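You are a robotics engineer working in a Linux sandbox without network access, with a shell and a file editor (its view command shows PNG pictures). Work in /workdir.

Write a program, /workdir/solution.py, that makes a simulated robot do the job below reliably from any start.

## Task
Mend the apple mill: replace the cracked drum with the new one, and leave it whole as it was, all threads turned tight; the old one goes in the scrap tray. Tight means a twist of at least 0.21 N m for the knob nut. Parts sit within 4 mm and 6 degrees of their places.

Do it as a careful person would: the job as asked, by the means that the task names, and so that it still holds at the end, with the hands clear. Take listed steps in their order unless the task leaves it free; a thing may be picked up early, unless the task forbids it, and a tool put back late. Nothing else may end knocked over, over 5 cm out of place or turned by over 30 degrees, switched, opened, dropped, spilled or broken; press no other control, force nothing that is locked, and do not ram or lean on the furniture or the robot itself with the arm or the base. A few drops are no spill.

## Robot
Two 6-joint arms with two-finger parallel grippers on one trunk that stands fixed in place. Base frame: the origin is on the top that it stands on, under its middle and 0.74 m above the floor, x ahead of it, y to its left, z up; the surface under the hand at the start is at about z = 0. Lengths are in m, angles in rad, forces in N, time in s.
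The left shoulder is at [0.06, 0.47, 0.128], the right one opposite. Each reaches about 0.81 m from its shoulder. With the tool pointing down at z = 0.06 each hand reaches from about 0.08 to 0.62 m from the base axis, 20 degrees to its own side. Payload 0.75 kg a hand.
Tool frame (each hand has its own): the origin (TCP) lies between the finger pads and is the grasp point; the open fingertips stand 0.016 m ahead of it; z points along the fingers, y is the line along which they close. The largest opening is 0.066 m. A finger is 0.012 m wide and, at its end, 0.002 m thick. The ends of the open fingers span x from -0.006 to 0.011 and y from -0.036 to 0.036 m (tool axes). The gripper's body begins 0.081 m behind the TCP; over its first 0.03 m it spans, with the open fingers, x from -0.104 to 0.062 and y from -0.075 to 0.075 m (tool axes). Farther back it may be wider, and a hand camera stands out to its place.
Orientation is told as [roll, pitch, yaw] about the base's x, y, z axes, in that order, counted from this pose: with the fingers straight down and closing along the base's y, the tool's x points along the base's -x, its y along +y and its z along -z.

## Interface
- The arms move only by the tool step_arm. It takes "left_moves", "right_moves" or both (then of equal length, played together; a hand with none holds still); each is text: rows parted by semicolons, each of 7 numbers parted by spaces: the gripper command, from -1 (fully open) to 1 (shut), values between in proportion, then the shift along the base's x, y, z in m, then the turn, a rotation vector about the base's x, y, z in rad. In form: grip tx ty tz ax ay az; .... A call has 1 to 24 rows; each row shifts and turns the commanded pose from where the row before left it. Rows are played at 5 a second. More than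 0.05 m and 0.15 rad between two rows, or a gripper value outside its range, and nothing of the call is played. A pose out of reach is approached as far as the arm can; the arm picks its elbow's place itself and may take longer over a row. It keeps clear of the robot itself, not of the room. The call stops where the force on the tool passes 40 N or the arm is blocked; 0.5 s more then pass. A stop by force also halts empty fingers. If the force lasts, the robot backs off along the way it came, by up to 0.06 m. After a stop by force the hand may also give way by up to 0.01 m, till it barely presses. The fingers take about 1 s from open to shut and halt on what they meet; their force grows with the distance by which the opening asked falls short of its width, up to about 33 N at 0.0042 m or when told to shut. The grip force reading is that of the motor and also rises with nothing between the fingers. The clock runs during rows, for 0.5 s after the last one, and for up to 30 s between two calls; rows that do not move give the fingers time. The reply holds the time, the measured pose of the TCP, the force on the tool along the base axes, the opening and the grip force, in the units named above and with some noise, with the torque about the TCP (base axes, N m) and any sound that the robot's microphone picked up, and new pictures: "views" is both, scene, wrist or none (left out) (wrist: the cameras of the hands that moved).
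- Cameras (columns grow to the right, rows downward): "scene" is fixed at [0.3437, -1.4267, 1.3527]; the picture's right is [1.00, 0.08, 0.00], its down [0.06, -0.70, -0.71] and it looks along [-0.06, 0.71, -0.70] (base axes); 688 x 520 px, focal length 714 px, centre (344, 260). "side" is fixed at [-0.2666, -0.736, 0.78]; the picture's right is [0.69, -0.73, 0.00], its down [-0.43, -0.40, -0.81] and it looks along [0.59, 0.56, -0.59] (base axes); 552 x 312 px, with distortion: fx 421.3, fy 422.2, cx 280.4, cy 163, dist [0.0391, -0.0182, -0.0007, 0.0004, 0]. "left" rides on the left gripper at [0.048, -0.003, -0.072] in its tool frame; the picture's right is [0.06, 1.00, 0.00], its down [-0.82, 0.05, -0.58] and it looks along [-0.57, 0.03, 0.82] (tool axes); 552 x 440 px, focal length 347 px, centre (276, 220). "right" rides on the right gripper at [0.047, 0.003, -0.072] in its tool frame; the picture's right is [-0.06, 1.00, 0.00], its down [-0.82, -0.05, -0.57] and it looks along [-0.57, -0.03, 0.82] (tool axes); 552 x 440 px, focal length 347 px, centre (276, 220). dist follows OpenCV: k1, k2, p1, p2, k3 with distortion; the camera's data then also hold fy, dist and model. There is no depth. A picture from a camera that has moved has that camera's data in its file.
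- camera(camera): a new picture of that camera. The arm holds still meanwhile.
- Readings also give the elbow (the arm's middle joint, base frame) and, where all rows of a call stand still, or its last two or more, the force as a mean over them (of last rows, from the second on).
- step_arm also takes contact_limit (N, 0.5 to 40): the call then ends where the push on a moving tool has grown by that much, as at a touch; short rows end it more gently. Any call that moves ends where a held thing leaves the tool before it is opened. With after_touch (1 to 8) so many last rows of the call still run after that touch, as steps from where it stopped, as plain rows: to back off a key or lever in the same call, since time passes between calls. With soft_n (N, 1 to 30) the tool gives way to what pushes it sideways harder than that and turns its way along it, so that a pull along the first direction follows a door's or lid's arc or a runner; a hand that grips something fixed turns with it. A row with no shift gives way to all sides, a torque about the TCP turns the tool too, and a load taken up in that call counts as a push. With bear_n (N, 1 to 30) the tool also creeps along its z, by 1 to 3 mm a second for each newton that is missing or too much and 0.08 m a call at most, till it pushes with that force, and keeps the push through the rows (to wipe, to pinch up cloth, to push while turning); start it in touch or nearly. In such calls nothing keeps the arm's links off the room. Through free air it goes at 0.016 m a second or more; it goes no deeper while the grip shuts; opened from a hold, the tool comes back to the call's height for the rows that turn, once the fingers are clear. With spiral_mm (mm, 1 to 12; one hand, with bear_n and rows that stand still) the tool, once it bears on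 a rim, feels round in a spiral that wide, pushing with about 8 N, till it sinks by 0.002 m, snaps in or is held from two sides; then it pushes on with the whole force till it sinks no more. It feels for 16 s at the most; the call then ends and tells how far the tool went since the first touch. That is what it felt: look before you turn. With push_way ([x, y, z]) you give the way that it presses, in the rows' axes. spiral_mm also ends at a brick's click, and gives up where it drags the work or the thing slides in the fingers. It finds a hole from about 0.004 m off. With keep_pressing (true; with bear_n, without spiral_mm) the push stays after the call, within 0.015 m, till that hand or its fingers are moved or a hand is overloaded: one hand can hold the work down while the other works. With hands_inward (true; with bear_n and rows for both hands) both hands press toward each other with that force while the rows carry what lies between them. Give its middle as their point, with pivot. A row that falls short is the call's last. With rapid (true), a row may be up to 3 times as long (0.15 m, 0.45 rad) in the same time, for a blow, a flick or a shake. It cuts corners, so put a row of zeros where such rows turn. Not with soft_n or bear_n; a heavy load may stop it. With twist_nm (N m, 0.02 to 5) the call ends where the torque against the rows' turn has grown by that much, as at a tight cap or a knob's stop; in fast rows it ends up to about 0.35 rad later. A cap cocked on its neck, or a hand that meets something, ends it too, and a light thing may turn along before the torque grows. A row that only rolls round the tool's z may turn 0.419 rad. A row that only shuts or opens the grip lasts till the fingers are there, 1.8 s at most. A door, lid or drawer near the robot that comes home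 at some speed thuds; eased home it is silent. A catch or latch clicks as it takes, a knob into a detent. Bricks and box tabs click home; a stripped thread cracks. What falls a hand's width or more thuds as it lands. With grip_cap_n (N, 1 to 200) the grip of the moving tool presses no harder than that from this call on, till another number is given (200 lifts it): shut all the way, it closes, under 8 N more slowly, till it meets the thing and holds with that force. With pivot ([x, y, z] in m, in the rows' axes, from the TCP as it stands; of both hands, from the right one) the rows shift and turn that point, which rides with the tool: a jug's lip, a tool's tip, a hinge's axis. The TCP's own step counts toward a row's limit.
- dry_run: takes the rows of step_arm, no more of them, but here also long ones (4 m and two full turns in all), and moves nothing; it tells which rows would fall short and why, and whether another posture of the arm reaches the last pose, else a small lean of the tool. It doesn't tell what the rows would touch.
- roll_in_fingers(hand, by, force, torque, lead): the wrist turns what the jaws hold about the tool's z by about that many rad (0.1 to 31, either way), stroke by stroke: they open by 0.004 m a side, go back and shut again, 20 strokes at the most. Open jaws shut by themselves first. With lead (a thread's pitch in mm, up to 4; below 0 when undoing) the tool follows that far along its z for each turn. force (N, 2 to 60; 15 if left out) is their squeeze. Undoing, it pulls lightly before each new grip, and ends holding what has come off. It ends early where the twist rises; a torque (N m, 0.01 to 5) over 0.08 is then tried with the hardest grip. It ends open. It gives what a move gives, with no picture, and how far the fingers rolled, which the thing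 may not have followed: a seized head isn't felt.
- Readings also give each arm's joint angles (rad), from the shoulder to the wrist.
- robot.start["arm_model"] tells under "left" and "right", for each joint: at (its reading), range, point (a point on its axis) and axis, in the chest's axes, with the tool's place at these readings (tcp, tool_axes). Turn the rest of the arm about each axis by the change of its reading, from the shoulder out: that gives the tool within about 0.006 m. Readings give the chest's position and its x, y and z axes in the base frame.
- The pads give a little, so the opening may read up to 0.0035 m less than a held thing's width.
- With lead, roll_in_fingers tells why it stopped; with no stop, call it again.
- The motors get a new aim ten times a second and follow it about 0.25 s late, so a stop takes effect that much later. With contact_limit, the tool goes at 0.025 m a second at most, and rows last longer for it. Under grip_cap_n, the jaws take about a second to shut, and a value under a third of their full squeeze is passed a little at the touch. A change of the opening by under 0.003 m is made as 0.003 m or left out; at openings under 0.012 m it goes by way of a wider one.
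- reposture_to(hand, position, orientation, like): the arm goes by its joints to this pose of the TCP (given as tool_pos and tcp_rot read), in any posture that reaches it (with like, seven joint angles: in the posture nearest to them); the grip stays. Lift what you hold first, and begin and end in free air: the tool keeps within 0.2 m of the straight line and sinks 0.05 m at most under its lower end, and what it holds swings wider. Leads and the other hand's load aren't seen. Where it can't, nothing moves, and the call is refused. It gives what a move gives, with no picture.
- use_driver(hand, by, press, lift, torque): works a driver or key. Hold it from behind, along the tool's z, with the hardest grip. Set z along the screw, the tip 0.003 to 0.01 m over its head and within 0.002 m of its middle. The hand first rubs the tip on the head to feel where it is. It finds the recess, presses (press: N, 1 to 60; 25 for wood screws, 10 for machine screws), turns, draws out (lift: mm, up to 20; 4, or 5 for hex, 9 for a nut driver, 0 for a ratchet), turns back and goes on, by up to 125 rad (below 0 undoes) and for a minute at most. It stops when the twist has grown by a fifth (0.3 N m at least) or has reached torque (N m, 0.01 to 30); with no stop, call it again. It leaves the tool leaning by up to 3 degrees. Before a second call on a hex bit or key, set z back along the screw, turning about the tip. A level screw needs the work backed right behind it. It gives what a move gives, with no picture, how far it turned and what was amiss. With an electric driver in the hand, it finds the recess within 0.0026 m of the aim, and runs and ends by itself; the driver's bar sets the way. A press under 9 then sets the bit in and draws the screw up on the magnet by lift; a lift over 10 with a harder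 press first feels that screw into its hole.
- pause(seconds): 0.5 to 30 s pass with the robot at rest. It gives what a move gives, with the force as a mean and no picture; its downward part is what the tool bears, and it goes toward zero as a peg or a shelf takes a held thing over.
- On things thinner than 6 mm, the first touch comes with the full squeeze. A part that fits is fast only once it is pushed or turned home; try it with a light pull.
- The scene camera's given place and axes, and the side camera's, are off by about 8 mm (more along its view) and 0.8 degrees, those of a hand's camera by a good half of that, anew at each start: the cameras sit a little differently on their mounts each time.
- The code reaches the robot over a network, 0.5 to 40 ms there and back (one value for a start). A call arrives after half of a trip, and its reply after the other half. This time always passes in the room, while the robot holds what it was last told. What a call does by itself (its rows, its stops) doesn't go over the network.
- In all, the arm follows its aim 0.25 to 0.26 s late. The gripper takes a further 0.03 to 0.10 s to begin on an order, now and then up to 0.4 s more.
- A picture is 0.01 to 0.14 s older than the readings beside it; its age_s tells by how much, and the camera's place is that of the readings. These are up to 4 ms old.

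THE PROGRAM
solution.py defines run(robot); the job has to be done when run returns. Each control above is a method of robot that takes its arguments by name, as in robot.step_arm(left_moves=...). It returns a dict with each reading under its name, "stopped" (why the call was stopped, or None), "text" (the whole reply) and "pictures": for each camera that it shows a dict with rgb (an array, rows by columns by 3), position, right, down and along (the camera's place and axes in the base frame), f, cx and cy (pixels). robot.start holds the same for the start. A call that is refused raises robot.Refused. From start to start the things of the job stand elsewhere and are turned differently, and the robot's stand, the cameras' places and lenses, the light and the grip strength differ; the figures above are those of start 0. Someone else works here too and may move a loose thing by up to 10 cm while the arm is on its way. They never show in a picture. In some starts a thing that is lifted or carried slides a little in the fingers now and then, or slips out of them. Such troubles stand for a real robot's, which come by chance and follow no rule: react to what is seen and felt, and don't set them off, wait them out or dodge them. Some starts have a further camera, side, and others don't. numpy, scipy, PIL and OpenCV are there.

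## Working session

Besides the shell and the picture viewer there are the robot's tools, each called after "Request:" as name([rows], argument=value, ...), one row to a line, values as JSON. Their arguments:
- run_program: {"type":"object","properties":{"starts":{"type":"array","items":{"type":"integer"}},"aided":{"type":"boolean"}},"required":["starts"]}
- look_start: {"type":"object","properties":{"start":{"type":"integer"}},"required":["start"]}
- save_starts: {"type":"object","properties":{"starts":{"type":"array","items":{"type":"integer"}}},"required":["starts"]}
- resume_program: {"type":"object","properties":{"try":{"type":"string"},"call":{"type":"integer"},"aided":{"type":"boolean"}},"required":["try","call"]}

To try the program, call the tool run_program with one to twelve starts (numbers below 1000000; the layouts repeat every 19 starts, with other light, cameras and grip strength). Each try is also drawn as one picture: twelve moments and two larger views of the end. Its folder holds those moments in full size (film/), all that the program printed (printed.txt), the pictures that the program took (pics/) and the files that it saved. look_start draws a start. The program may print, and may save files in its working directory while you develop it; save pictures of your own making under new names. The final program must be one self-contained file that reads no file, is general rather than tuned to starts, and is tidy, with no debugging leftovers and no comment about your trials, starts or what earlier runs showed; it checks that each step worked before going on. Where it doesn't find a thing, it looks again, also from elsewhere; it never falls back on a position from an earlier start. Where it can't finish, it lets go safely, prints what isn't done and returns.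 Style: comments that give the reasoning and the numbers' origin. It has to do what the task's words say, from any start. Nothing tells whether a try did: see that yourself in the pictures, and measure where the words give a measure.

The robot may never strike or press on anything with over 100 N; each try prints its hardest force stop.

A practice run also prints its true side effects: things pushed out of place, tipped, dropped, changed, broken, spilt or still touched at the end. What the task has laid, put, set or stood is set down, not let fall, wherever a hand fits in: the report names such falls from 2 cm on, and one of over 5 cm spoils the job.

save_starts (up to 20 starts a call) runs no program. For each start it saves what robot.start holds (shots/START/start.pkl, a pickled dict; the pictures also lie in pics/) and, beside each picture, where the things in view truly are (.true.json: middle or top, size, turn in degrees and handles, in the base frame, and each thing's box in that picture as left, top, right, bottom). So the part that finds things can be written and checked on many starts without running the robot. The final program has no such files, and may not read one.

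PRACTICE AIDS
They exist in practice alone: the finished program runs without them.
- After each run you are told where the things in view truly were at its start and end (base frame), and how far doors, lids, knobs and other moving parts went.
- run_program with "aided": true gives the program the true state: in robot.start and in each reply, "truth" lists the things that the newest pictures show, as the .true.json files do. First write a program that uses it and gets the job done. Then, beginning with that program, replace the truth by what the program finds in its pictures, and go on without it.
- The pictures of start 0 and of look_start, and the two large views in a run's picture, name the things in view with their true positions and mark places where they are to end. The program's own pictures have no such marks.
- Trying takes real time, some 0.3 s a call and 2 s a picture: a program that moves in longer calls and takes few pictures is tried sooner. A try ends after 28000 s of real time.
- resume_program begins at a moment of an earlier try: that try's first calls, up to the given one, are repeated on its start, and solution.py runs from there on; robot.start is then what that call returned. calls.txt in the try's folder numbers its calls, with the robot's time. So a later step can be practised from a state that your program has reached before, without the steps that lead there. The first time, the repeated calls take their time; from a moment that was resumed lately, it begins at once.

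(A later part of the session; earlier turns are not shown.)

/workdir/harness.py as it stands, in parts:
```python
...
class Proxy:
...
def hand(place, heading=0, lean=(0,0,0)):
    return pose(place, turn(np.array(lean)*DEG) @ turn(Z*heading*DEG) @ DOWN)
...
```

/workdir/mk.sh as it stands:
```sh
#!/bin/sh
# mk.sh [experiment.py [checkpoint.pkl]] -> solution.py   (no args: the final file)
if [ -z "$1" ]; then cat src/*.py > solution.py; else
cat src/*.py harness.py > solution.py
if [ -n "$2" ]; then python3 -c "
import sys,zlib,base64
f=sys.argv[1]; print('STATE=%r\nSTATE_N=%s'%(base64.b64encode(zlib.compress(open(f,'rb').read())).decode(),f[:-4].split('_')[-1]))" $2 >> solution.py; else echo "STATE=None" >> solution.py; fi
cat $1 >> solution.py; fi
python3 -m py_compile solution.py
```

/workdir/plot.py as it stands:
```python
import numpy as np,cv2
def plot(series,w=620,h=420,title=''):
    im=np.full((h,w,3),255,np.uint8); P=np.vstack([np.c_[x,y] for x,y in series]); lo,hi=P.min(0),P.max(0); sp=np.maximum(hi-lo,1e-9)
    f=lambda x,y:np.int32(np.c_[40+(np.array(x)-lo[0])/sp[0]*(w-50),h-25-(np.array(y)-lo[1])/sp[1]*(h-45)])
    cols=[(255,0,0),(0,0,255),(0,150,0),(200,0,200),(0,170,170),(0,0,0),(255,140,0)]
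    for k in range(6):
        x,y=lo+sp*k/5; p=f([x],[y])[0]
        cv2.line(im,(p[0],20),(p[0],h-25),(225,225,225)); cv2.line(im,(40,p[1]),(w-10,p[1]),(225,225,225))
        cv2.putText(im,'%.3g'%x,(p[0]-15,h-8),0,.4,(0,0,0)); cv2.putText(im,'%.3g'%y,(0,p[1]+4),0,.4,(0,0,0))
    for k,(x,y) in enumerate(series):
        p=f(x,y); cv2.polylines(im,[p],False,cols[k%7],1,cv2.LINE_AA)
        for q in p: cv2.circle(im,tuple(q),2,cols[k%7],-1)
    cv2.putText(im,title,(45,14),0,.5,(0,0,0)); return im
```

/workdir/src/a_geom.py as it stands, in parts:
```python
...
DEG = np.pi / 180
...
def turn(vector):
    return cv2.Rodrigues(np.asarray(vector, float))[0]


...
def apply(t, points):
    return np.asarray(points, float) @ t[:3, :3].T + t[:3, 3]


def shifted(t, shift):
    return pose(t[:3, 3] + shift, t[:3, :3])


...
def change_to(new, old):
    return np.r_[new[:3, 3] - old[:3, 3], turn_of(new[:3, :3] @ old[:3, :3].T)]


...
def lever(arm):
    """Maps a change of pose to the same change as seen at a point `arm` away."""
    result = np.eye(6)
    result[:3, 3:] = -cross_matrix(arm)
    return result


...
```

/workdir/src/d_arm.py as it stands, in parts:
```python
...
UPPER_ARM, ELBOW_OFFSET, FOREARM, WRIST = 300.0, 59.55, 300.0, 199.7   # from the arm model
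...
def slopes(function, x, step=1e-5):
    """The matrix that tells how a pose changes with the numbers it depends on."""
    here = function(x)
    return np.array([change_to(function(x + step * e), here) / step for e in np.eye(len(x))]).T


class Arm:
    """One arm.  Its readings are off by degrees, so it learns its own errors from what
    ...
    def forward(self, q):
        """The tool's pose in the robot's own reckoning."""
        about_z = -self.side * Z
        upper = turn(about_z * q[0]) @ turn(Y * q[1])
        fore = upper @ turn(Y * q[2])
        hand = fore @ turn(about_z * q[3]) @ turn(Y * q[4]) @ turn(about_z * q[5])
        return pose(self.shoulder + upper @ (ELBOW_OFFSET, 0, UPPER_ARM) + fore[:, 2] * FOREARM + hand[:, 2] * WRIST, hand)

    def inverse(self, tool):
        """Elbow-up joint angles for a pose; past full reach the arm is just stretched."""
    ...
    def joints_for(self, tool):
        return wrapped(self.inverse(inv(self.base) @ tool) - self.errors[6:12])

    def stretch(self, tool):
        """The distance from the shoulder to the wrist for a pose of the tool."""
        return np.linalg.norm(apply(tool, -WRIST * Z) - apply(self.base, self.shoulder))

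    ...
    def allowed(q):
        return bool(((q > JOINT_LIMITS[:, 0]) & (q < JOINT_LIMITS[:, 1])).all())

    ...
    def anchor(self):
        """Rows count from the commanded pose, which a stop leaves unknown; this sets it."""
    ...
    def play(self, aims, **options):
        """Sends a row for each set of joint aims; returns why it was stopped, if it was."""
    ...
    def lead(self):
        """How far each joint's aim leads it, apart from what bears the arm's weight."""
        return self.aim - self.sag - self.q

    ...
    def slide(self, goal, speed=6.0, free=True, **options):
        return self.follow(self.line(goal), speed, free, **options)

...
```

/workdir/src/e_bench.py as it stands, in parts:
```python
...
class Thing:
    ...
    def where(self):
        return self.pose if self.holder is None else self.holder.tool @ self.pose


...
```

View /workdir/v/a.png

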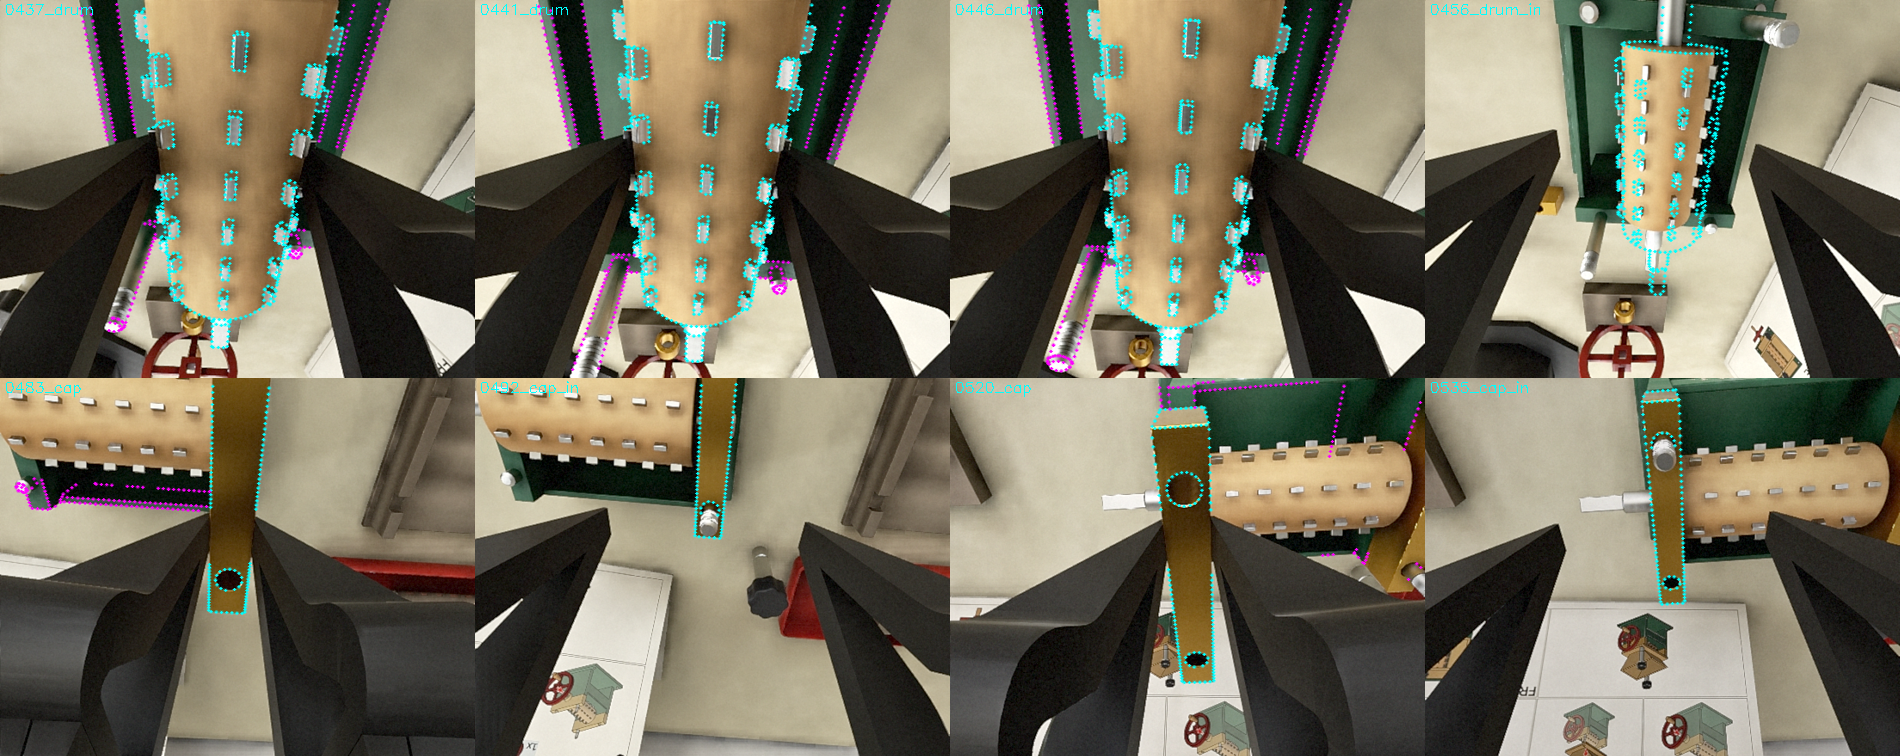

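```bash
cd /workdir && cat > exp6.py <<'E'
def run(robot):
    robot=Proxy(robot); a=Arm(robot,'left'); r=Arm(robot,'right'); a.anchor(); r.anchor(); r.slide(hand((200,-400,300)),30)
    a.slide(hand((250,400,300)),30); log=[]
    def P(span,z,head=-60):
        h=np.sqrt(span**2-(z+199.7-128)**2); return hand((60+h*np.cos(head*DEG),470+h*np.sin(head*DEG),z))
    a.slide(P(520,230,-45),20); a.anchor()
    def go(t,tag,n=4,hold=2):
        q=a.inverse(t); a0=a.aim
        st=a.play([a0+(q-a0)*(j+1)/n for j in range(n)]); log.append((tag,0,a.aim,a.q,a.force,a.reply['t'],st))
        for k in range(hold): st=a.play([a.aim]*4); log.append((tag,k+1,a.aim,a.q,a.force,a.reply['t'],st))
    go(P(520,230,-45),'r')
    sp=[530,540,550,560,565,570,575,580,585,590,594,598,601]
    for s in sp+sp[-2::-1]+[520]: go(P(s,230,-45),'radial')
    go(P(540,100,-45),'r',n=12); x=P(540,100,-45)
    zs=list(range(0,170,10))
    for dz in zs+zs[-2::-1]: go(shifted(x,Z*dz),'vert',hold=1)
    pickle.dump(log,open('log.pkl','wb'))
E
./mk.sh exp6.py
```

```text
(no output)
```

Request:
run_program(starts=[8], aided=true)

```text
start 8: the program ran to its end; ended at 210 s after 156 calls; force stops 0; side effects: none; picture: runs/021_start8/film.png
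truly, at the start (base frame, m): new drum middle [0.064, 0.144, 0.024], turned -124.0 degrees; spacer ring middle [0.255, -0.133, 0.089], turned 90.0 degrees; handwheel middle [0.255, -0.164, 0.09], turned 90.0 degrees; bearing cap middle [0.255, -0.002, 0.104], turned -90.0 degrees; bearing cap middle [0.255, -0.118, 0.104], turned -90.0 degrees; wooden hopper middle [0.255, -0.06, 0.146], turned -90.0 degrees; knob nut middle [0.291, -0.002, 0.166], turned -90.0 degrees; knob nut middle [0.219, -0.118, 0.166], turned -90.0 degrees; cracked drum middle [0.255, -0.077, 0.09], turned -90.0 degrees; scrap tray inside top [0.43, 0.2, 0.004], turned -90.0 degrees; drum stand middle [0.27, 0.19, 0.018], turned -90.0 degrees; leaflet middle [0.495, -0.257, 0.133], turned -95.0 degrees; scrap tray middle [0.43, 0.2, 0.013], turned -90.0 degrees; slotted block middle [0.23, -0.322, 0.009], turned -90.0 degrees
truly, at the end (base frame, m): new drum middle [0.064, 0.144, 0.024], turned -124.0 degrees; handwheel middle [0.255, -0.164, 0.09], turned 90.0 degrees; bearing cap middle [0.255, -0.002, 0.104], turned -90.0 degrees; bearing cap middle [0.255, -0.118, 0.104], turned -90.0 degrees; wooden hopper middle [0.255, -0.06, 0.146], turned -90.0 degrees; knob nut middle [0.291, -0.002, 0.166], turned -90.0 degrees; knob nut middle [0.219, -0.118, 0.166], turned -90.0 degrees; cracked drum middle [0.255, -0.077, 0.09], turned -90.0 degrees; scrap tray inside top [0.43, 0.2, 0.004], turned -90.0 degrees; scrap tray middle [0.43, 0.2, 0.013], turned -90.0 degrees; drum stand middle [0.27, 0.19, 0.018], turned -90.0 degrees; slotted block middle [0.23, -0.322, 0.009], turned -90.0 degrees; leaflet middle [0.495, -0.257, 0.133], turned -95.0 degrees
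```

```bash
cd /workdir && cat > t.py <<'E'
from lib import *
log=pickle.load(open('runs/021_start8/log.pkl','rb'))
a=Arm.__new__(Arm); a.side=1; a.shoulder=np.array([60,470,128.])
np.set_printoptions(precision=0)
span=lambda q: np.linalg.norm(apply(a.forward(q),-WRIST*Z)-a.shoulder)
for i,(tag,k,aim,q,f,t,st) in enumerate(log):
    if k==0:
        last=log[i+(2 if tag!='vert' else 1)]
        print(tag,'%.0f'%span(aim),'z%.0f'%a.forward(aim)[2,3],'q-aim',((q-aim)*1000)[[0,1,2,4]],'later',((last[3]-q)*1000)[[1,2,4]],'dz %.1f'%change_to(a.forward(last[3]),a.forward(aim))[2],'dspan %.1f'%(span(last[3])-span(aim)),f,st or '')
E
python3 t.py
```

```text
r 520 z230 q-aim [ 3.  8.  9. -4.] later [-0.  1. -0.] dz -6.2 dspan -1.6 [ 1. -0.  2.] 
radial 530 z230 q-aim [ 2.  1. 20. -8.] later [ 1. -2.  1.] dz -6.2 dspan -2.6 [-6.  6. -4.] 
radial 540 z230 q-aim [  2.   1.  21. -10.] later [ 1. -3.  3.] dz -6.2 dspan -2.5 [-6.  6. -5.] 
radial 550 z230 q-aim [ 3.  1. 19. -7.] later [ 2. -1.  0.] dz -6.9 dspan -2.3 [-7.  7. -3.] 
radial 560 z230 q-aim [ 2.  1. 21. -8.] later [ 1. -2.  1.] dz -6.6 dspan -2.2 [-7.  8. -5.] 
radial 565 z230 q-aim [  2.   3.  20. -10.] later [ 3. -5.  2.] dz -7.5 dspan -1.7 [-8.  8. -5.] 
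radial 570 z230 q-aim [  2.   1.  24. -10.] later [ 0. -1. -0.] dz -7.5 dspan -2.4 [-8.  8. -5.] 
radial 575 z230 q-aim [  2.   1.  24. -11.] later [ 1. -2.  1.] dz -7.4 dspan -2.1 [-9.  8. -5.] 
radial 580 z230 q-aim [  2.   1.  22. -10.] later [ 1. -2.  0.] dz -7.0 dspan -1.8 [-8.  9. -6.] 
radial 585 z230 q-aim [  1.  -1.  26. -11.] later [ 1. -2.  1.] dz -6.9 dspan -1.9 [-9. 10. -6.] 
radial 590 z230 q-aim [  2.  -1.  29. -13.] later [ 2. -6.  3.] dz -7.3 dspan -1.6 [-11.  10.  -6.] 
radial 594 z230 q-aim [ 1.  4. 19. -9.] later [ 1. -2.  1.] dz -7.4 dspan -1.0 [-10.  10.  -5.] 
radial 598 z230 q-aim [  1.  -1.  27. -12.] later [ 1. -2.  0.] dz -6.9 dspan -1.3 [-10.  11.  -6.] 
radial 601 z230 q-aim [  1. -10.  47. -23.] later [ 1. -2.  1.] dz -8.0 dspan -1.9 [-11.  10.  -6.] 
radial 598 z230 q-aim [ 1. 26. 15. -6.] later [-2.  4. -1.] dz -18.1 dspan -0.9 [ 12. -12.   5.] 
radial 594 z230 q-aim [ 1. 30. 15. -5.] later [-3.  3. -2.] dz -18.9 dspan -1.1 [ 13. -13.   5.] 
radial 590 z230 q-aim [ 1. 29. 16. -7.] later [-1.  1. -0.] dz -19.0 dspan -1.2 [ 13. -14.   5.] 
radial 585 z230 q-aim [ 1. 34.  7. -3.] later [-2.  3. -1.] dz -19.0 dspan -0.8 [ 12. -13.   6.] 
radial 580 z230 q-aim [ 1. 31.  8. -2.] later [-2.  2. -1.] dz -17.4 dspan -0.8 [ 12. -12.   5.] 
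radial 575 z230 q-aim [ 1. 29. 10. -2.] later [-2.  4. -2.] dz -17.1 dspan -1.3 [ 10. -11.   5.] 
radial 570 z230 q-aim [ 1. 31.  6. -2.] later [-1.  1.  0.] dz -16.6 dspan -0.7 [ 11. -10.   4.] 
radial 565 z230 q-aim [ 1. 31.  7. -4.] later [-1.  1.  0.] dz -16.6 dspan -0.8 [ 10. -11.   5.] 
radial 560 z230 q-aim [ 0. 33.  3. -0.] later [-1.  1. -0.] dz -16.0 dspan -0.5 [  9. -10.   4.] 
radial 550 z230 q-aim [ 0. 29.  7. -1.] later [-2.  3. -2.] dz -15.1 dspan -1.2 [10. -9.  4.] 
radial 540 z230 q-aim [-0. 30.  2.  1.] later [-3.  4. -1.] dz -13.7 dspan -0.7 [ 8. -9.  4.] 
radial 530 z230 q-aim [ 0. 28.  6. -2.] later [-1.  1. -0.] dz -13.9 dspan -1.1 [ 9. -8.  3.] 
radial 520 z230 q-aim [ 0. 27.  3. -0.] later [-1.  1. -0.] dz -12.5 dspan -0.7 [ 8. -8.  4.] 
r 540 z100 q-aim [ 2.  2. 18. -1.] later [ 3. -4. -1.] dz -6.8 dspan -2.0 [-8.  7. -0.] 
vert 540 z100 q-aim [ 1.  6. 13. -2.] later [ 0. -1. -0.] dz -6.8 dspan -1.7 [-6.  6. -1.] 
vert 543 z110 q-aim [ 2. 12. 19. -9.] later [-0. -0. -0.] dz -11.4 dspan -2.5 [-5.  5. -2.] 
vert 547 z120 q-aim [  1.  17.  21. -10.] later [ 0. -5.  2.] dz -13.3 dspan -2.1 [-3.  4. -3.] 
vert 550 z130 q-aim [ 1. 19. 19. -9.] later [-0. -1.  1.] dz -15.1 dspan -2.3 [-2.  2. -4.] 
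vert 554 z140 q-aim [  2.  21.  21. -10.] later [-0. -1.  1.] dz -16.6 dspan -2.4 [-2.  1. -3.] 
vert 558 z150 q-aim [  1.  21.  21. -10.] later [-0. -1.  1.] dz -16.4 dspan -2.3 [-2.  2. -4.] 
vert 562 z160 q-aim [  1.  20.  22. -11.] later [-1. -0. -0.] dz -16.5 dspan -2.6 [-2.  2. -4.] 
vert 566 z170 q-aim [  1.  16.  23. -11.] later [-0. -1.  1.] dz -14.8 dspan -2.4 [-3.  4. -4.] 
vert 571 z180 q-aim [  1.  12.  24. -11.] later [ 0. -1.  0.] dz -13.0 dspan -2.4 [-5.  4. -4.] 
vert 575 z190 q-aim [ 1.  6. 23. -9.] later [ 0. -2.  0.] dz -9.3 dspan -2.0 [-6.  8. -4.] 
vert 580 z200 q-aim [  1.   1.  25. -11.] later [ 0. -1.  0.] dz -7.6 dspan -2.1 [-10.   9.  -6.] 
vert 584 z210 q-aim [  1.   2.  26. -13.] later [ 1. -2.  1.] dz -8.3 dspan -2.0 [-9. 10. -6.] 
vert 589 z220 q-aim [ 1.  4. 20. -9.] later [ 1. -2.  1.] dz -7.3 dspan -1.3 [-10.  10.  -6.] 
vert 594 z230 q-aim [ 0.  5. 17. -7.] later [ 0. -0.  0.] dz -7.1 dspan -1.0 [-10.  11.  -7.] 
vert 599 z240 q-aim [  1.   0.  26. -12.] later [ 1. -3.  2.] dz -7.2 dspan -1.1 [-9. 10. -6.] 
vert 605 z250 q-aim [  1.  -4.  37. -19.] later [ 1. -2.  0.] dz -7.4 dspan -0.7 [-8.  7. -5.] 
vert 606 z258 q-aim [  1. -13.  55. -26.] later [0. 0. 0.] dz -7.6 dspan -0.2 [-2.  0.  0.] 
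vert 605 z250 q-aim [ 1. 35. -8. 10.] later [-1.  0. -0.] dz -15.9 dspan 0.1 [ 4. -3.  1.] 
vert 599 z240 q-aim [ 1. 33. 10. -1.] later [-1.  0. -0.] dz -19.5 dspan -0.5 [ 14. -14.   6.] 
vert 594 z230 q-aim [ 1. 36.  0.  3.] later [-1.  3. -2.] dz -18.9 dspan -0.2 [ 14. -14.   7.] 
vert 589 z220 q-aim [ 1. 33.  5.  1.] later [-0. -0.  0.] dz -18.3 dspan -0.3 [ 13. -13.   5.] 
vert 584 z210 q-aim [ 1. 37. -3.  5.] later [-1.  1. -0.] dz -18.2 dspan 0.2 [ 12. -12.   5.] 
vert 580 z200 q-aim [ 0. 35.  3.  3.] later [-1.  2. -1.] dz -18.3 dspan -0.4 [ 12. -13.   4.] 
vert 575 z190 q-aim [ 1. 37.  1.  2.] later [-1.  0.  0.] dz -18.8 dspan -0.1 [ 12. -13.   3.] 
vert 571 z180 q-aim [ 1. 37.  1.  4.] later [-1.  1. -1.] dz -18.6 dspan -0.2 [ 12. -12.   4.] 
vert 566 z170 q-aim [ 0. 35.  5.  1.] later [-1.  1. -1.] dz -18.9 dspan -0.7 [ 11. -11.   3.] 
vert 562 z160 q-aim [ 0. 35.  3.  3.] later [-1.  2. -2.] dz -18.8 dspan -0.6 [ 11. -12.   2.] 
vert 558 z150 q-aim [ 1. 34.  1.  4.] later [-0.  0.  0.] dz -17.6 dspan -0.1 [ 10. -10.   2.] 
vert 554 z140 q-aim [ 1. 32.  4.  1.] later [-1.  1. -0.] dz -17.9 dspan -0.7 [  9. -10.   2.] 
vert 550 z130 q-aim [ 1. 28.  2.  3.] later [-0.  1. -1.] dz -15.2 dspan -0.4 [ 8. -8.  2.] 
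vert 547 z120 q-aim [ 1. 24. -3.  6.] later [-0.  0.  0.] dz -11.4 dspan 0.4 [ 6. -6.  2.] 
vert 543 z110 q-aim [ 1. 19.  1.  3.] later [-0.  0. -0.] dz -10.2 dspan -0.2 [ 4. -4.  2.] 
vert 540 z100 q-aim [ 1. 13. -1.  5.] later [ 0.  1. -0.] dz -6.6 dspan 0.0 [ 2. -2.  2.] 
```

```bash
cd /workdir
cat > exp6.py <<'E'
def run(robot):
    robot=Proxy(robot); A=[Arm(robot,n) for n in ('left','right')]; log=[]; rng=np.random.default_rng(1)
    for a in A: a.anchor(); a.slide(hand((230,a.side*400,330)),30)
    for a in A:
        s=a.side
        for i in range(16):
            while True:
                g=hand((rng.uniform(150,320),s*rng.uniform(-20,420),rng.uniform(265,330)),rng.uniform(-90,90),rng.normal(size=3)*(12,12,0))
                if 330<a.stretch(g)<594 and a.allowed(a.joints_for(g)): break
            q0=a.q; a.slide(g,20,free=False); log.append((a.name,'fast',q0,a.aim,a.q,a.force,a.torque))
            base=a.aim
            for k in range(3):
                sg=rng.choice([-1,1],6) if k!=1 else -sg
                amp=np.array([8,26,18,12,14,12])/1000
                a.play([base-sg*amp]*3); q0=a.q
                a.play([base+sg*amp*u for u in (-.3,.3,.6,.8,.9,1,1)]); log.append((a.name,'slow',q0,a.aim,a.q,a.force,a.torque))
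        a.slide(hand((230,a.side*400,330)),30,free=False)
    pickle.dump(log,open('log.pkl','wb'))
E
./mk.sh exp6.py
```

```text
(no output)
```

Request:
run_program(starts=[8,4,9,2], aided=true)

```text
start 8: the program ran to its end; ended at 454 s after 237 calls; force stops 0; side effects: none; picture: runs/022_start8/film.png
truly, at the start (base frame, m): new drum middle [0.064, 0.144, 0.024], turned -124.0 degrees; spacer ring middle [0.255, -0.133, 0.089], turned 90.0 degrees; handwheel middle [0.255, -0.164, 0.09], turned 90.0 degrees; bearing cap middle [0.255, -0.002, 0.104], turned -90.0 degrees; bearing cap middle [0.255, -0.118, 0.104], turned -90.0 degrees; wooden hopper middle [0.255, -0.06, 0.146], turned -90.0 degrees; knob nut middle [0.291, -0.002, 0.166], turned -90.0 degrees; knob nut middle [0.219, -0.118, 0.166], turned -90.0 degrees; cracked drum middle [0.255, -0.077, 0.09], turned -90.0 degrees; scrap tray inside top [0.43, 0.2, 0.004], turned -90.0 degrees; drum stand middle [0.27, 0.19, 0.018], turned -90.0 degrees; leaflet middle [0.495, -0.257, 0.133], turned -95.0 degrees; scrap tray middle [0.43, 0.2, 0.013], turned -90.0 degrees; slotted block middle [0.23, -0.322, 0.009], turned -90.0 degrees
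truly, at the end (base frame, m): new drum middle [0.064, 0.144, 0.024], turned -124.0 degrees; handwheel middle [0.255, -0.164, 0.09], turned 90.0 degrees; bearing cap middle [0.255, -0.002, 0.104], turned -90.0 degrees; bearing cap middle [0.255, -0.118, 0.104], turned -90.0 degrees; wooden hopper middle [0.255, -0.06, 0.146], turned -90.0 degrees; knob nut middle [0.291, -0.002, 0.166], turned -90.0 degrees; knob nut middle [0.219, -0.118, 0.166], turned -90.0 degrees; cracked drum middle [0.255, -0.077, 0.09], turned -90.0 degrees; scrap tray inside top [0.43, 0.2, 0.004], turned -90.0 degrees; slotted block middle [0.23, -0.322, 0.009], turned -90.0 degrees; leaflet middle [0.495, -0.257, 0.133], turned -95.0 degrees; drum stand middle [0.27, 0.19, 0.018], turned -90.0 degrees; scrap tray middle [0.43, 0.2, 0.013], turned -90.0 degrees

start 4: the program ran to its end; ended at 463 s after 237 calls; force stops 0; side effects: none; picture: runs/022_start4/film.png
truly, at the start (base frame, m): new drum middle [0.104, -0.141, 0.024], turned -105.0 degrees; spacer ring middle [0.255, -0.133, 0.089], turned 90.0 degrees; handwheel middle [0.255, -0.164, 0.09], turned 90.0 degrees; bearing cap middle [0.255, -0.002, 0.104], turned -90.0 degrees; bearing cap middle [0.255, -0.118, 0.104], turned -90.0 degrees; wooden hopper middle [0.255, -0.06, 0.146], turned -90.0 degrees; knob nut middle [0.291, -0.002, 0.166], turned -90.0 degrees; knob nut middle [0.219, -0.118, 0.166], turned -90.0 degrees; cracked drum middle [0.255, -0.077, 0.09], turned -90.0 degrees; scrap tray inside top [0.43, 0.2, 0.004], turned -90.0 degrees; drum stand middle [0.27, 0.19, 0.018], turned -90.0 degrees; slotted block middle [0.23, -0.322, 0.009], turned -90.0 degrees; scrap tray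 middle [0.43, 0.2, 0.013], turned -90.0 degrees
truly, at the end (base frame, m): new drum middle [0.104, -0.141, 0.024], turned -105.0 degrees; spacer ring middle [0.255, -0.133, 0.089], turned 90.0 degrees; handwheel middle [0.255, -0.164, 0.09], turned 90.0 degrees; bearing cap middle [0.255, -0.002, 0.104], turned -90.0 degrees; bearing cap middle [0.255, -0.118, 0.104], turned -90.0 degrees; wooden hopper middle [0.255, -0.06, 0.146], turned -90.0 degrees; knob nut middle [0.291, -0.002, 0.166], turned -90.0 degrees; knob nut middle [0.219, -0.118, 0.166], turned -90.0 degrees; cracked drum middle [0.255, -0.077, 0.09], turned -90.0 degrees; scrap tray inside top [0.43, 0.2, 0.004], turned -90.0 degrees; slotted block middle [0.23, -0.322, 0.009], turned -90.0 degrees; drum stand middle [0.27, 0.19, 0.018], turned -90.0 degrees; leaflet middle [0.553, -0.437, 0.133], turned -93.0 degrees; scrap tray middle [0.43, 0.2, 0.013], turned -90.0 degrees

start 9: the program ran to its end; ended at 461 s after 237 calls; force stops 0; side effects: none; picture: runs/022_start9/film.png
truly, at the start (base frame, m): new drum middle [0.25, 0.073, 0.024], turned 146.0 degrees; handwheel middle [0.255, -0.164, 0.09], turned 90.0 degrees; bearing cap middle [0.255, -0.002, 0.104], turned -90.0 degrees; bearing cap middle [0.255, -0.118, 0.104], turned -90.0 degrees; wooden hopper middle [0.255, -0.06, 0.146], turned -90.0 degrees; knob nut middle [0.291, -0.002, 0.166], turned -90.0 degrees; knob nut middle [0.219, -0.118, 0.166], turned -90.0 degrees; cracked drum middle [0.255, -0.077, 0.09], turned -90.0 degrees; scrap tray inside top [0.43, 0.2, 0.004], turned -90.0 degrees; drum stand middle [0.27, 0.19, 0.018], turned -90.0 degrees; slotted block middle [0.23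, -0.322, 0.009], turned -90.0 degrees; leaflet middle [0.547, -0.348, 0.133], turned -97.0 degrees; scrap tray middle [0.43, 0.2, 0.013], turned -90.0 degrees
truly, at the end (base frame, m): new drum middle [0.25, 0.073, 0.024], turned 146.0 degrees; handwheel middle [0.255, -0.164, 0.09], turned 90.0 degrees; bearing cap middle [0.255, -0.002, 0.104], turned -90.0 degrees; bearing cap middle [0.255, -0.118, 0.104], turned -90.0 degrees; wooden hopper middle [0.255, -0.06, 0.146], turned -90.0 degrees; knob nut middle [0.291, -0.002, 0.166], turned -90.0 degrees; knob nut middle [0.219, -0.118, 0.166], turned -90.0 degrees; cracked drum middle [0.255, -0.077, 0.09], turned -90.0 degrees; scrap tray inside top [0.43, 0.2, 0.004], turned -90.0 degrees; slotted block middle [0.23, -0.322, 0.009], turned -90.0 degrees; drum stand middle [0.27, 0.19, 0.018], turned -90.0 degrees; leaflet middle [0.547, -0.348, 0.133], turned -97.0 degrees; scrap tray middle [0.43, 0.2, 0.013], turned -90.0 degrees

start 2: the program ran to its end; ended at 460 s after 237 calls; force stops 0; side effects: none; picture: runs/022_start2/film.png
truly, at the start (base frame, m): new drum middle [0.068, 0.224, 0.024], turned 24.0 degrees; spacer ring middle [0.255, -0.133, 0.089], turned 90.0 degrees; handwheel middle [0.255, -0.164, 0.09], turned 90.0 degrees; bearing cap middle [0.255, -0.002, 0.104], turned -90.0 degrees; bearing cap middle [0.255, -0.118, 0.104], turned -90.0 degrees; wooden hopper middle [0.255, -0.06, 0.146], turned -90.0 degrees; knob nut middle [0.291, -0.002, 0.166], turned -90.0 degrees; knob nut middle [0.219, -0.118, 0.166], turned -90.0 degrees; cracked drum middle [0.255, -0.077, 0.09], turned -90.0 degrees; scrap tray inside top [0.43, 0.2, 0.004], turned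 -90.0 degrees; drum stand middle [0.229, 0.178, 0.018], turned -115.0 degrees; slotted block middle [0.23, -0.322, 0.009], turned -90.0 degrees; scrap tray middle [0.43, 0.2, 0.013], turned -90.0 degrees
truly, at the end (base frame, m): new drum middle [0.068, 0.224, 0.024], turned 24.0 degrees; handwheel middle [0.255, -0.164, 0.09], turned 90.0 degrees; bearing cap middle [0.255, -0.002, 0.104], turned -90.0 degrees; bearing cap middle [0.255, -0.118, 0.104], turned -90.0 degrees; wooden hopper middle [0.255, -0.06, 0.146], turned -90.0 degrees; knob nut middle [0.291, -0.002, 0.166], turned -90.0 degrees; knob nut middle [0.219, -0.118, 0.166], turned -90.0 degrees; cracked drum middle [0.255, -0.077, 0.09], turned -90.0 degrees; scrap tray inside top [0.43, 0.2, 0.004], turned -90.0 degrees; slotted block middle [0.23, -0.322, 0.009], turned -90.0 degrees; drum stand middle [0.229, 0.178, 0.018], turned -115.0 degrees; leaflet middle [0.589, -0.407, 0.133], turned -90.0 degrees; scrap tray middle [0.43, 0.2, 0.013], turned -90.0 degrees
```

```bash
cd /workdir && cat > t.py <<'E'
from lib import *
np.set_printoptions(precision=1)
def loads(a,q):
    # gravity moment of point masses along the arm about each joint (relative units, m)
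    about=-a.side*Z; R1=turn(about*q[0]); up=R1@turn(Y*q[1]); fo=up@turn(Y*q[2]); w=fo@turn(about*q[3]); hd=w@turn(Y*q[4])
    el=up@(ELBOW_OFFSET,0,UPPER_ARM); wr=el+fo[:,2]*FOREARM; hand=wr+hd[:,2]*110
    mom=lambda p,o,ax: np.cross(p-o,-Z)@ax/1000
    O=np.zeros(3)
    return np.array([0,.5*mom(el,O,up[:,1])+.5*mom(hand,O,up[:,1]),mom(hand,el,up[:,1]),mom(hand,wr,fo@about),mom(hand,wr,w[:,1]),0])
for st in (8,4,9,2):
  log=pickle.load(open(f'runs/022_start{st}/log.pkl','rb'))
  for name in ('left','right'):
    a=Arm.__new__(Arm); a.side=1 if name=='left' else -1; a.shoulder=np.array([60,470*a.side,128.])
    L=[l for l in log if l[0]==name and l[1]=='slow']
    q0,aim,q=(np.array([l[k] for l in L]) for k in (2,3,4)); s=np.sign(q-q0); lead=(aim-q)*1000; T=np.array([loads(a,x) for x in q])
    out=[]
    for j in range(6):
        ok=abs(q-q0)[:,j]>0.004
        A=np.c_[np.ones(len(q)),s[:,j]]; 
        if j in (1,2,3,4): A=np.c_[A,T[:,j],s[:,j]*abs(T[:,j])]
        c=np.linalg.lstsq(A[ok],lead[ok,j],rcond=None)[0]; out.append('%s ±%.1f'%(c,(lead[ok,j]-A[ok]@c).std()))
    print(st,name[0],' '.join(out))
print(T.mean(0)*1000,T.std(0)*1000)
E
python3 t.py
```

```text
8 l [-1.3  1.4] ±2.5 [ -0.9   4.  -51.2  30.3] ±2.6 [  1.   15.5 -51.  -33. ] ±3.7 [ -0.9   2.1 -75.6  22.9] ±2.6 [3.4 3.5 1.9 7.2] ±3.1 [-1.7  1.4] ±3.4
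8 r [-2.1  2.3] ±2.0 [ -3.8   5.8 -51.7  27.2] ±2.1 [ -1.    0.6 -16.6  14.5] ±4.0 [ -0.5   3.1 -49.6 -31.3] ±2.4 [ -1.3   3.  -10.5  60.8] ±2.9 [-2.   2.1] ±2.6
4 l [1.5 1.9] ±3.1 [ -3.8   4.6 -52.1  30.6] ±2.7 [  0.6   7.1 -39.8  -4.9] ±3.3 [ -0.    1.9 -80.6  12.6] ±2.8 [  3.9   2.9 -29.4  33.6] ±3.0 [2.8 2.8] ±3.8
4 r [2.3 1.4] ±3.1 [ -3.6   5.2 -42.9  25. ] ±2.8 [  8.3  -6.4 -55.5  36.2] ±5.2 [  0.    3.2 -49.2 -25.4] ±2.8 [ 0.1  3.  -9.6 -3.2] ±3.5 [2.6 2. ] ±3.5
9 l [-0.1  1.3] ±3.1 [ -8.1   4.7 -43.5  26.6] ±2.5 [ -4.2  22.7   0.7 -60. ] ±3.2 [ -0.4   2.5 -71.9   0.1] ±2.1 [  0.6   3.2 -52.4 -19.4] ±3.1 [-0.9  2.7] ±3.1
9 r [-0.1  2.1] ±2.5 [ -1.8   3.8 -46.9  34.3] ±2.3 [ -1.4  -8.5 -31.7  49.5] ±4.3 [  0.8   3.2 -72.5 -35.3] ±2.3 [ -0.2   2.7 -14.1  18.3] ±3.4 [2.2 1.8] ±3.0
2 l [0.5 2.5] ±2.4 [ -3.3   5.1 -39.6  22.3] ±2.4 [  5.9   0.2 -42.5  20.2] ±3.6 [ -0.3   2.3 -70.9  16.1] ±1.9 [-2.4  2.3 23.6 31.4] ±3.1 [1.2 2.8] ±2.6
2 r [0.4 2.6] ±2.1 [ -4.3   4.6 -41.1  26.8] ±3.0 [-14.9  -5.7  26.5  39.6] ±5.0 [  0.3   2.6 -95.9   3.2] ±2.3 [ -0.1   2.3 -87.2 100.4] ±3.9 [0.8 2.5] ±3.0
[  0.  164.7 287.3   1.5  -0.4   0. ] [  0.  108.   19.1  20.2  16.2   0. ]
```

```bash
cd /workdir && cat >> t.py <<'E'
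log=pickle.load(open(f'runs/022_start4/log.pkl','rb'))
L=[l for l in log if l[0]=='right']
for l in L[:32]: print(l[1],(l[4]*1000).round()[[0,1,2,5]],'mv',((l[4]-l[2])*1000).round(),'lead',((l[3]-l[4])*1000).round(),l[5],(l[6]*100).round())
E
python3 t.py | tail -32
```

```text
fast [1366.  358.  833. 1115.] mv [ 971.  877. -857.  -67.   87.  722.] lead [  2.   0. -23.  -2.   9.   3.] [-1.6 -9.1 -6.7] [25.  2.  6.]
slow [1372.  386.  843. 1124.] mv [ 10.  27.  33. -18.  20.  17.] lead [  4.  -1. -15.  -5.   7.   6.] [0.1 0.5 3.3] [-6.  9.  4.]
slow [1362.  363.  799. 1105.] mv [-10. -24. -44.  18. -16. -20.] lead [ -2. -30.  -6.   2.  -6.   2.] [2.1 7.9 3.6] [-21.  -1.  -6.]
slow [1376.  364.  792. 1105.] mv [ 15. -28. -39. -24. -21. -24.] lead [  0. -31.   0.  -1.  -3.   1.] [ 2.9 14.9  7.6] [-18.  12.   2.]
fast [ 636. -180. 1484. 2067.] mv [-740. -544.  692.  -81.   94.  962.] lead [ -0. -14.  -2.  -4.   4.   7.] [3.2 2.4 2.2] [ 21. -12.   6.]
slow [ 641. -169. 1477. 2067.] mv [ 10.  30. -22. -15.  19. -15.] lead [  3.   1. -14.  -4.   4.  -5.] [-1.4 -2.  -1.1] [10.  3.  1.]
slow [ 630. -201. 1505. 2080.] mv [-11. -33.  28.  15. -24.  13.] lead [ -2. -19.  -5.   5.   1.   6.] [3.4 3.  2. ] [-6. -4. -2.]
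slow [ 635. -199. 1494. 2075.] mv [  7. -33.  16. -14.  29.  15.] lead [  9. -21.   6.  -8.   2.  10.] [5.3 3.3 3.5] [ 21. -11.   5.]
fast [ 842. -252. 1722. 1060.] mv [  207.   -53.   227.   164.  -578. -1015.] lead [  1. -17.  -1.   2.  -6.  -1.] [4.6 4.3 3.8] [-18.   8.  -4.]
slow [ 835. -276. 1713. 1052.] mv [-11. -32. -25. -23. -23. -13.] lead [ -1. -19. -10.   0.  -5.  -4.] [ 0.9  0.4 -2.7] [ 9.  3. -1.]
slow [ 849. -241. 1741. 1068.] mv [14. 35. 29. 23. 19. 16.] lead [ 2. -2. -2.  1.  4.  4.] [ 0.8 -0.5  1.4] [ 11. -18.   2.]
slow [ 836. -277. 1720. 1067.] mv [-12. -38. -21. -23.  22.  20.] lead [ -2. -19. -17.  -2.   5.   5.] [ 1.1  1.5 -3.8] [ 21. -10.   5.]
fast [1117.  360.  967. 1238.] mv [ 281.  636. -753.   86.   90.  172.] lead [  4.  -7. -10.   3.  -3.   4.] [-4.2 -9.3 -5.5] [ 16. -15.   0.]
slow [1116.  353.  982. 1252.] mv [-11. -34.  36.  16.  11.  20.] lead [ -4. -27.  -7.   7.   8.   2.] [ 5.7 11.8  4.8] [ 14. -14.  -5.]
slow [1126.  385.  952. 1233.] mv [ 10.  32. -30. -13. -19. -19.] lead [  2.  -6. -13.  -4.  -1.  -3.] [-2.2 -4.6 -1.3] [-16.  17.   4.]
slow [1114.  385.  947. 1251.] mv [-14.  24. -22.  19.  24.  19.] lead [-1. -7. -9.  7.  2.  4.] [-2.1 -4.5 -2.5] [ 2. -8.  1.]
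fast [1081. -187. 1461. 1160.] mv [ -33. -572.  513. -260.  202.  -91.] lead [  6. -14.  -6.  -9.  10.   2.] [2.8 4.7 2.7] [20. -3.  6.]
slow [1090. -178. 1481. 1153.] mv [ 15.  36.  23.  20. -22. -16.] lead [ 4.  3. -8. -2.  3. -3.] [-0.5  1.2  3. ] [-22.   6.  -5.]
slow [1083. -210. 1454. 1169.] mv [ -8. -32. -28. -25.  25.  17.] lead [ -4. -17. -17.  -0.   6.   4.] [ 0.4  2.4 -2.9] [12.  4.  9.]
slow [1093. -211. 1477. 1170.] mv [ 15. -35.  24.  24. -21.  12.] lead [  1. -16.  -4.  -1.  -3.   3.] [2.1 4.6 3.1] [-21.   8.  -2.]
fast [1290.  530.  724. 2106.] mv [ 197.  741. -753. -119.  -46.  936.] lead [  5.   2. -29.  -8.  10.   4.] [ -4.  -13.4  -6.2] [23. -1. 10.]
slow [1286.  541.  689. 2120.] mv [-10. -17. -41. -20. -17.  19.] lead [ -0. -34. -11.  -5.  -0.   2.] [ 0.1  0.7 -3.2] [13.  5.  7.]
slow [1301.  562.  732. 2100.] mv [ 14.  23.  45.  16.  21. -20.] lead [  1.  -4. -19.   3.   6.  -2.] [-2.  -9.4 -4.7] [ 21. -10.   8.]
slow [1287.  528.  705. 2104.] mv [-14. -37. -25. -20. -35. -12.] lead [ -1. -21. -28.  -3.  11.  -6.] [ 3.7 11.9  4.6] [-13.  14.  -1.]
fast [ 972. -115. 1429. 1745.] mv [-315. -642.  725.  422.  209. -359.] lead [ -4. -23.   3.   6.   5.  -4.] [3.6 7.2 4.6] [ 11. -19.  -5.]
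slow [ 972. -143. 1452. 1749.] mv [ 12. -37.  27.  21. -21.  15.] lead [  4. -21.  -2.   4.  -3.   4.] [2.4 3.3 2.1] [-11.  -2.   2.]
slow [ 957. -110. 1427. 1728.] mv [-15.  33. -25. -23.  19. -21.] lead [  3.  -2. -13.   3.   5.   1.] [-2.8 -5.  -4.9] [24. -8.  2.]
slow [ 978. -146. 1429. 1733.] mv [ 20. -38. -29.  24. -23. -16.] lead [ -2. -18. -15.   3.  -2.  -4.] [ 1.2  1.4 -2.9] [-16.  16.   3.]
fast [1263. -308. 1690. 1311.] mv [ 285. -162.  261. -345. -463. -423.] lead [  5. -16.   1.  -7.  -9.  -2.] [2.4 5.4 4.5] [-16.  21.  -2.]
slow [1274. -332. 1711. 1319.] mv [ 11. -35.  21.  19. -21.  19.] lead [  2. -18.  -2.   1.  -6.   2.] [1.7 5.5 3.8] [-22.   2.  -6.]
slow [1259. -302. 1690. 1296.] mv [-15.  31. -21. -15.  16. -23.] lead [  1.   4. -17.  -9.   6.   1.] [-2.  -4.3 -4.1] [16.  4.  3.]
slow [1275. -335. 1687. 1302.] mv [ 18. -38. -26. -26. -23. -13.] lead [  1. -15. -14.  -2.  -3.  -5.] [ 0.7  1.6 -0.7] [-18.  13.  -2.]
```

```bash
cd /workdir && python3 - <<'E'
from lib import *
import plot,inspect
np.set_printoptions(precision=2)
for st in (8,4):
  log=pickle.load(open(f'runs/022_start{st}/log.pkl','rb'))
  for name in ('left','right'):
    a=Arm.__new__(Arm); a.side=1 if name=='left' else -1; a.shoulder=np.array([60,470*a.side,128.])
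    L=[l for l in log if l[0]==name and l[1]=='slow']
    q0,aim,q,F,M=(np.array([l[k] for l in L]) for k in (2,3,4,5,6)); s=np.sign(q-q0); lead=(aim-q)*1000
    tau=np.array([-slopes(a.forward,x).T@np.r_[f/1000,m] for x,f,m in zip(q,F,M)])
    print(st,name)
    for j in range(6):
        p=s[:,j]>0; r=lambda x:np.where(p,x-x[p].mean(),x-x[~p].mean())
        print('  j',j+1,'tau+ %.2f tau- %.2f sd %.2f | lead+ %.1f lead- %.1f sd %.1f | corr %.2f'%(tau[p,j].mean(),tau[~p,j].mean(),r(tau[:,j]).std(),lead[p,j].mean(),lead[~p,j].mean(),r(lead[:,j]).std(),np.corrcoef(r(tau[:,j]),r(lead[:,j]))[0,1]))
    R=np.array([np.where(s[:,j]>0,lead[:,j]-lead[s[:,j]>0,j].mean(),lead[:,j]-lead[s[:,j]<0,j].mean()) for j in range(6)]).T
    print(np.corrcoef(R.T)[[0,1,2,3]])
E
```

```text
8 left
  j 1 tau+ 0.08 tau- -0.08 sd 0.37 | lead+ 0.0 lead- -2.7 sd 2.5 | corr 0.30
  j 2 tau+ 0.15 tau- -0.44 sd 0.51 | lead+ -0.2 lead- -18.0 sd 5.3 | corr 0.05
  j 3 tau+ 1.38 tau- -1.19 sd 0.86 | lead+ -7.7 lead- -19.6 sd 3.8 | corr 0.13
  j 4 tau+ 0.08 tau- -0.11 sd 0.16 | lead+ 1.5 lead- -4.1 sd 3.5 | corr 0.13
  j 5 tau+ 0.50 tau- -0.06 sd 1.03 | lead+ 6.9 lead- -0.3 sd 3.1 | corr 0.04
  j 6 tau+ 0.01 tau- -0.01 sd 0.03 | lead+ -0.2 lead- -3.1 sd 3.4 | corr -0.02
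[[ 1.   -0.06  0.04 -0.27  0.15  0.57]
 [-0.06  1.   -0.36 -0.11  0.1  -0.08]
 [ 0.04 -0.36  1.   -0.01 -0.66 -0.05]
 [-0.27 -0.11 -0.01  1.   -0.06 -0.05]]
8 right
  j 1 tau+ 0.05 tau- -0.07 sd 0.20 | lead+ 0.1 lead- -4.4 sd 2.0 | corr -0.09
  j 2 tau+ 0.24 tau- -0.66 sd 0.59 | lead+ -2.3 lead- -22.4 sd 7.1 | corr 0.18
  j 3 tau+ 1.26 tau- -0.81 sd 0.89 | lead+ -1.0 lead- -10.6 sd 4.0 | corr 0.43
  j 4 tau+ 0.10 tau- -0.07 sd 0.14 | lead+ 2.1 lead- -3.4 sd 2.6 | corr 0.08
  j 5 tau+ 0.42 tau- 0.17 sd 0.93 | lead+ 2.5 lead- -5.1 sd 2.9 | corr -0.18
  j 6 tau+ 0.00 tau- -0.01 sd 0.03 | lead+ 0.1 lead- -4.1 sd 2.6 | corr 0.11
[[ 1.   -0.19  0.02 -0.36  0.09  0.36]
 [-0.19  1.   -0.41 -0.21  0.13 -0.06]
 [ 0.02 -0.41  1.    0.23 -0.66 -0.11]
 [-0.36 -0.21  0.23  1.   -0.35 -0.23]]
4 left
  j 1 tau+ 0.01 tau- -0.15 sd 0.39 | lead+ 3.4 lead- -0.4 sd 3.1 | corr -0.10
  j 2 tau+ 0.21 tau- -0.54 sd 0.57 | lead+ -2.6 lead- -21.6 sd 5.4 | corr 0.17
  j 3 tau+ 1.33 tau- -1.17 sd 0.75 | lead+ -5.2 lead- -16.5 sd 3.4 | corr 0.20
  j 4 tau+ 0.07 tau- -0.16 sd 0.15 | lead+ 1.8 lead- -2.8 sd 3.7 | corr 0.23
  j 5 tau+ 0.48 tau- -0.03 sd 0.98 | lead+ 7.5 lead- 0.5 sd 3.1 | corr -0.14
  j 6 tau+ 0.01 tau- 0.00 sd 0.02 | lead+ 5.6 lead- 0.0 sd 3.8 | corr 0.18
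[[ 1.    0.06  0.08 -0.55 -0.1   0.64]
 [ 0.06  1.   -0.46 -0.29  0.32 -0.13]
 [ 0.08 -0.46  1.    0.18 -0.68  0.06]
 [-0.55 -0.29  0.18  1.   -0.13 -0.2 ]]
4 right
  j 1 tau+ 0.03 tau- -0.03 sd 0.23 | lead+ 3.7 lead- 0.9 sd 3.1 | corr 0.06
  j 2 tau+ 0.19 tau- -0.53 sd 0.61 | lead+ -1.4 lead- -19.8 sd 6.4 | corr -0.03
  j 3 tau+ 1.11 tau- -0.54 sd 1.11 | lead+ -3.6 lead- -12.0 sd 5.4 | corr 0.34
  j 4 tau+ 0.12 tau- -0.08 sd 0.15 | lead+ 2.9 lead- -3.0 sd 3.0 | corr 0.22
  j 5 tau+ 0.35 tau- 0.31 sd 1.02 | lead+ 3.2 lead- -2.9 sd 3.5 | corr 0.10
  j 6 tau+ 0.01 tau- 0.01 sd 0.03 | lead+ 4.7 lead- 0.6 sd 3.5 | corr 0.01
[[ 1.    0.37  0.12 -0.51 -0.13  0.71]
 [ 0.37  1.   -0.3  -0.3   0.12  0.15]
 [ 0.12 -0.3   1.    0.08 -0.68  0.24]
 [-0.51 -0.3   0.08  1.   -0.06 -0.32]]
```

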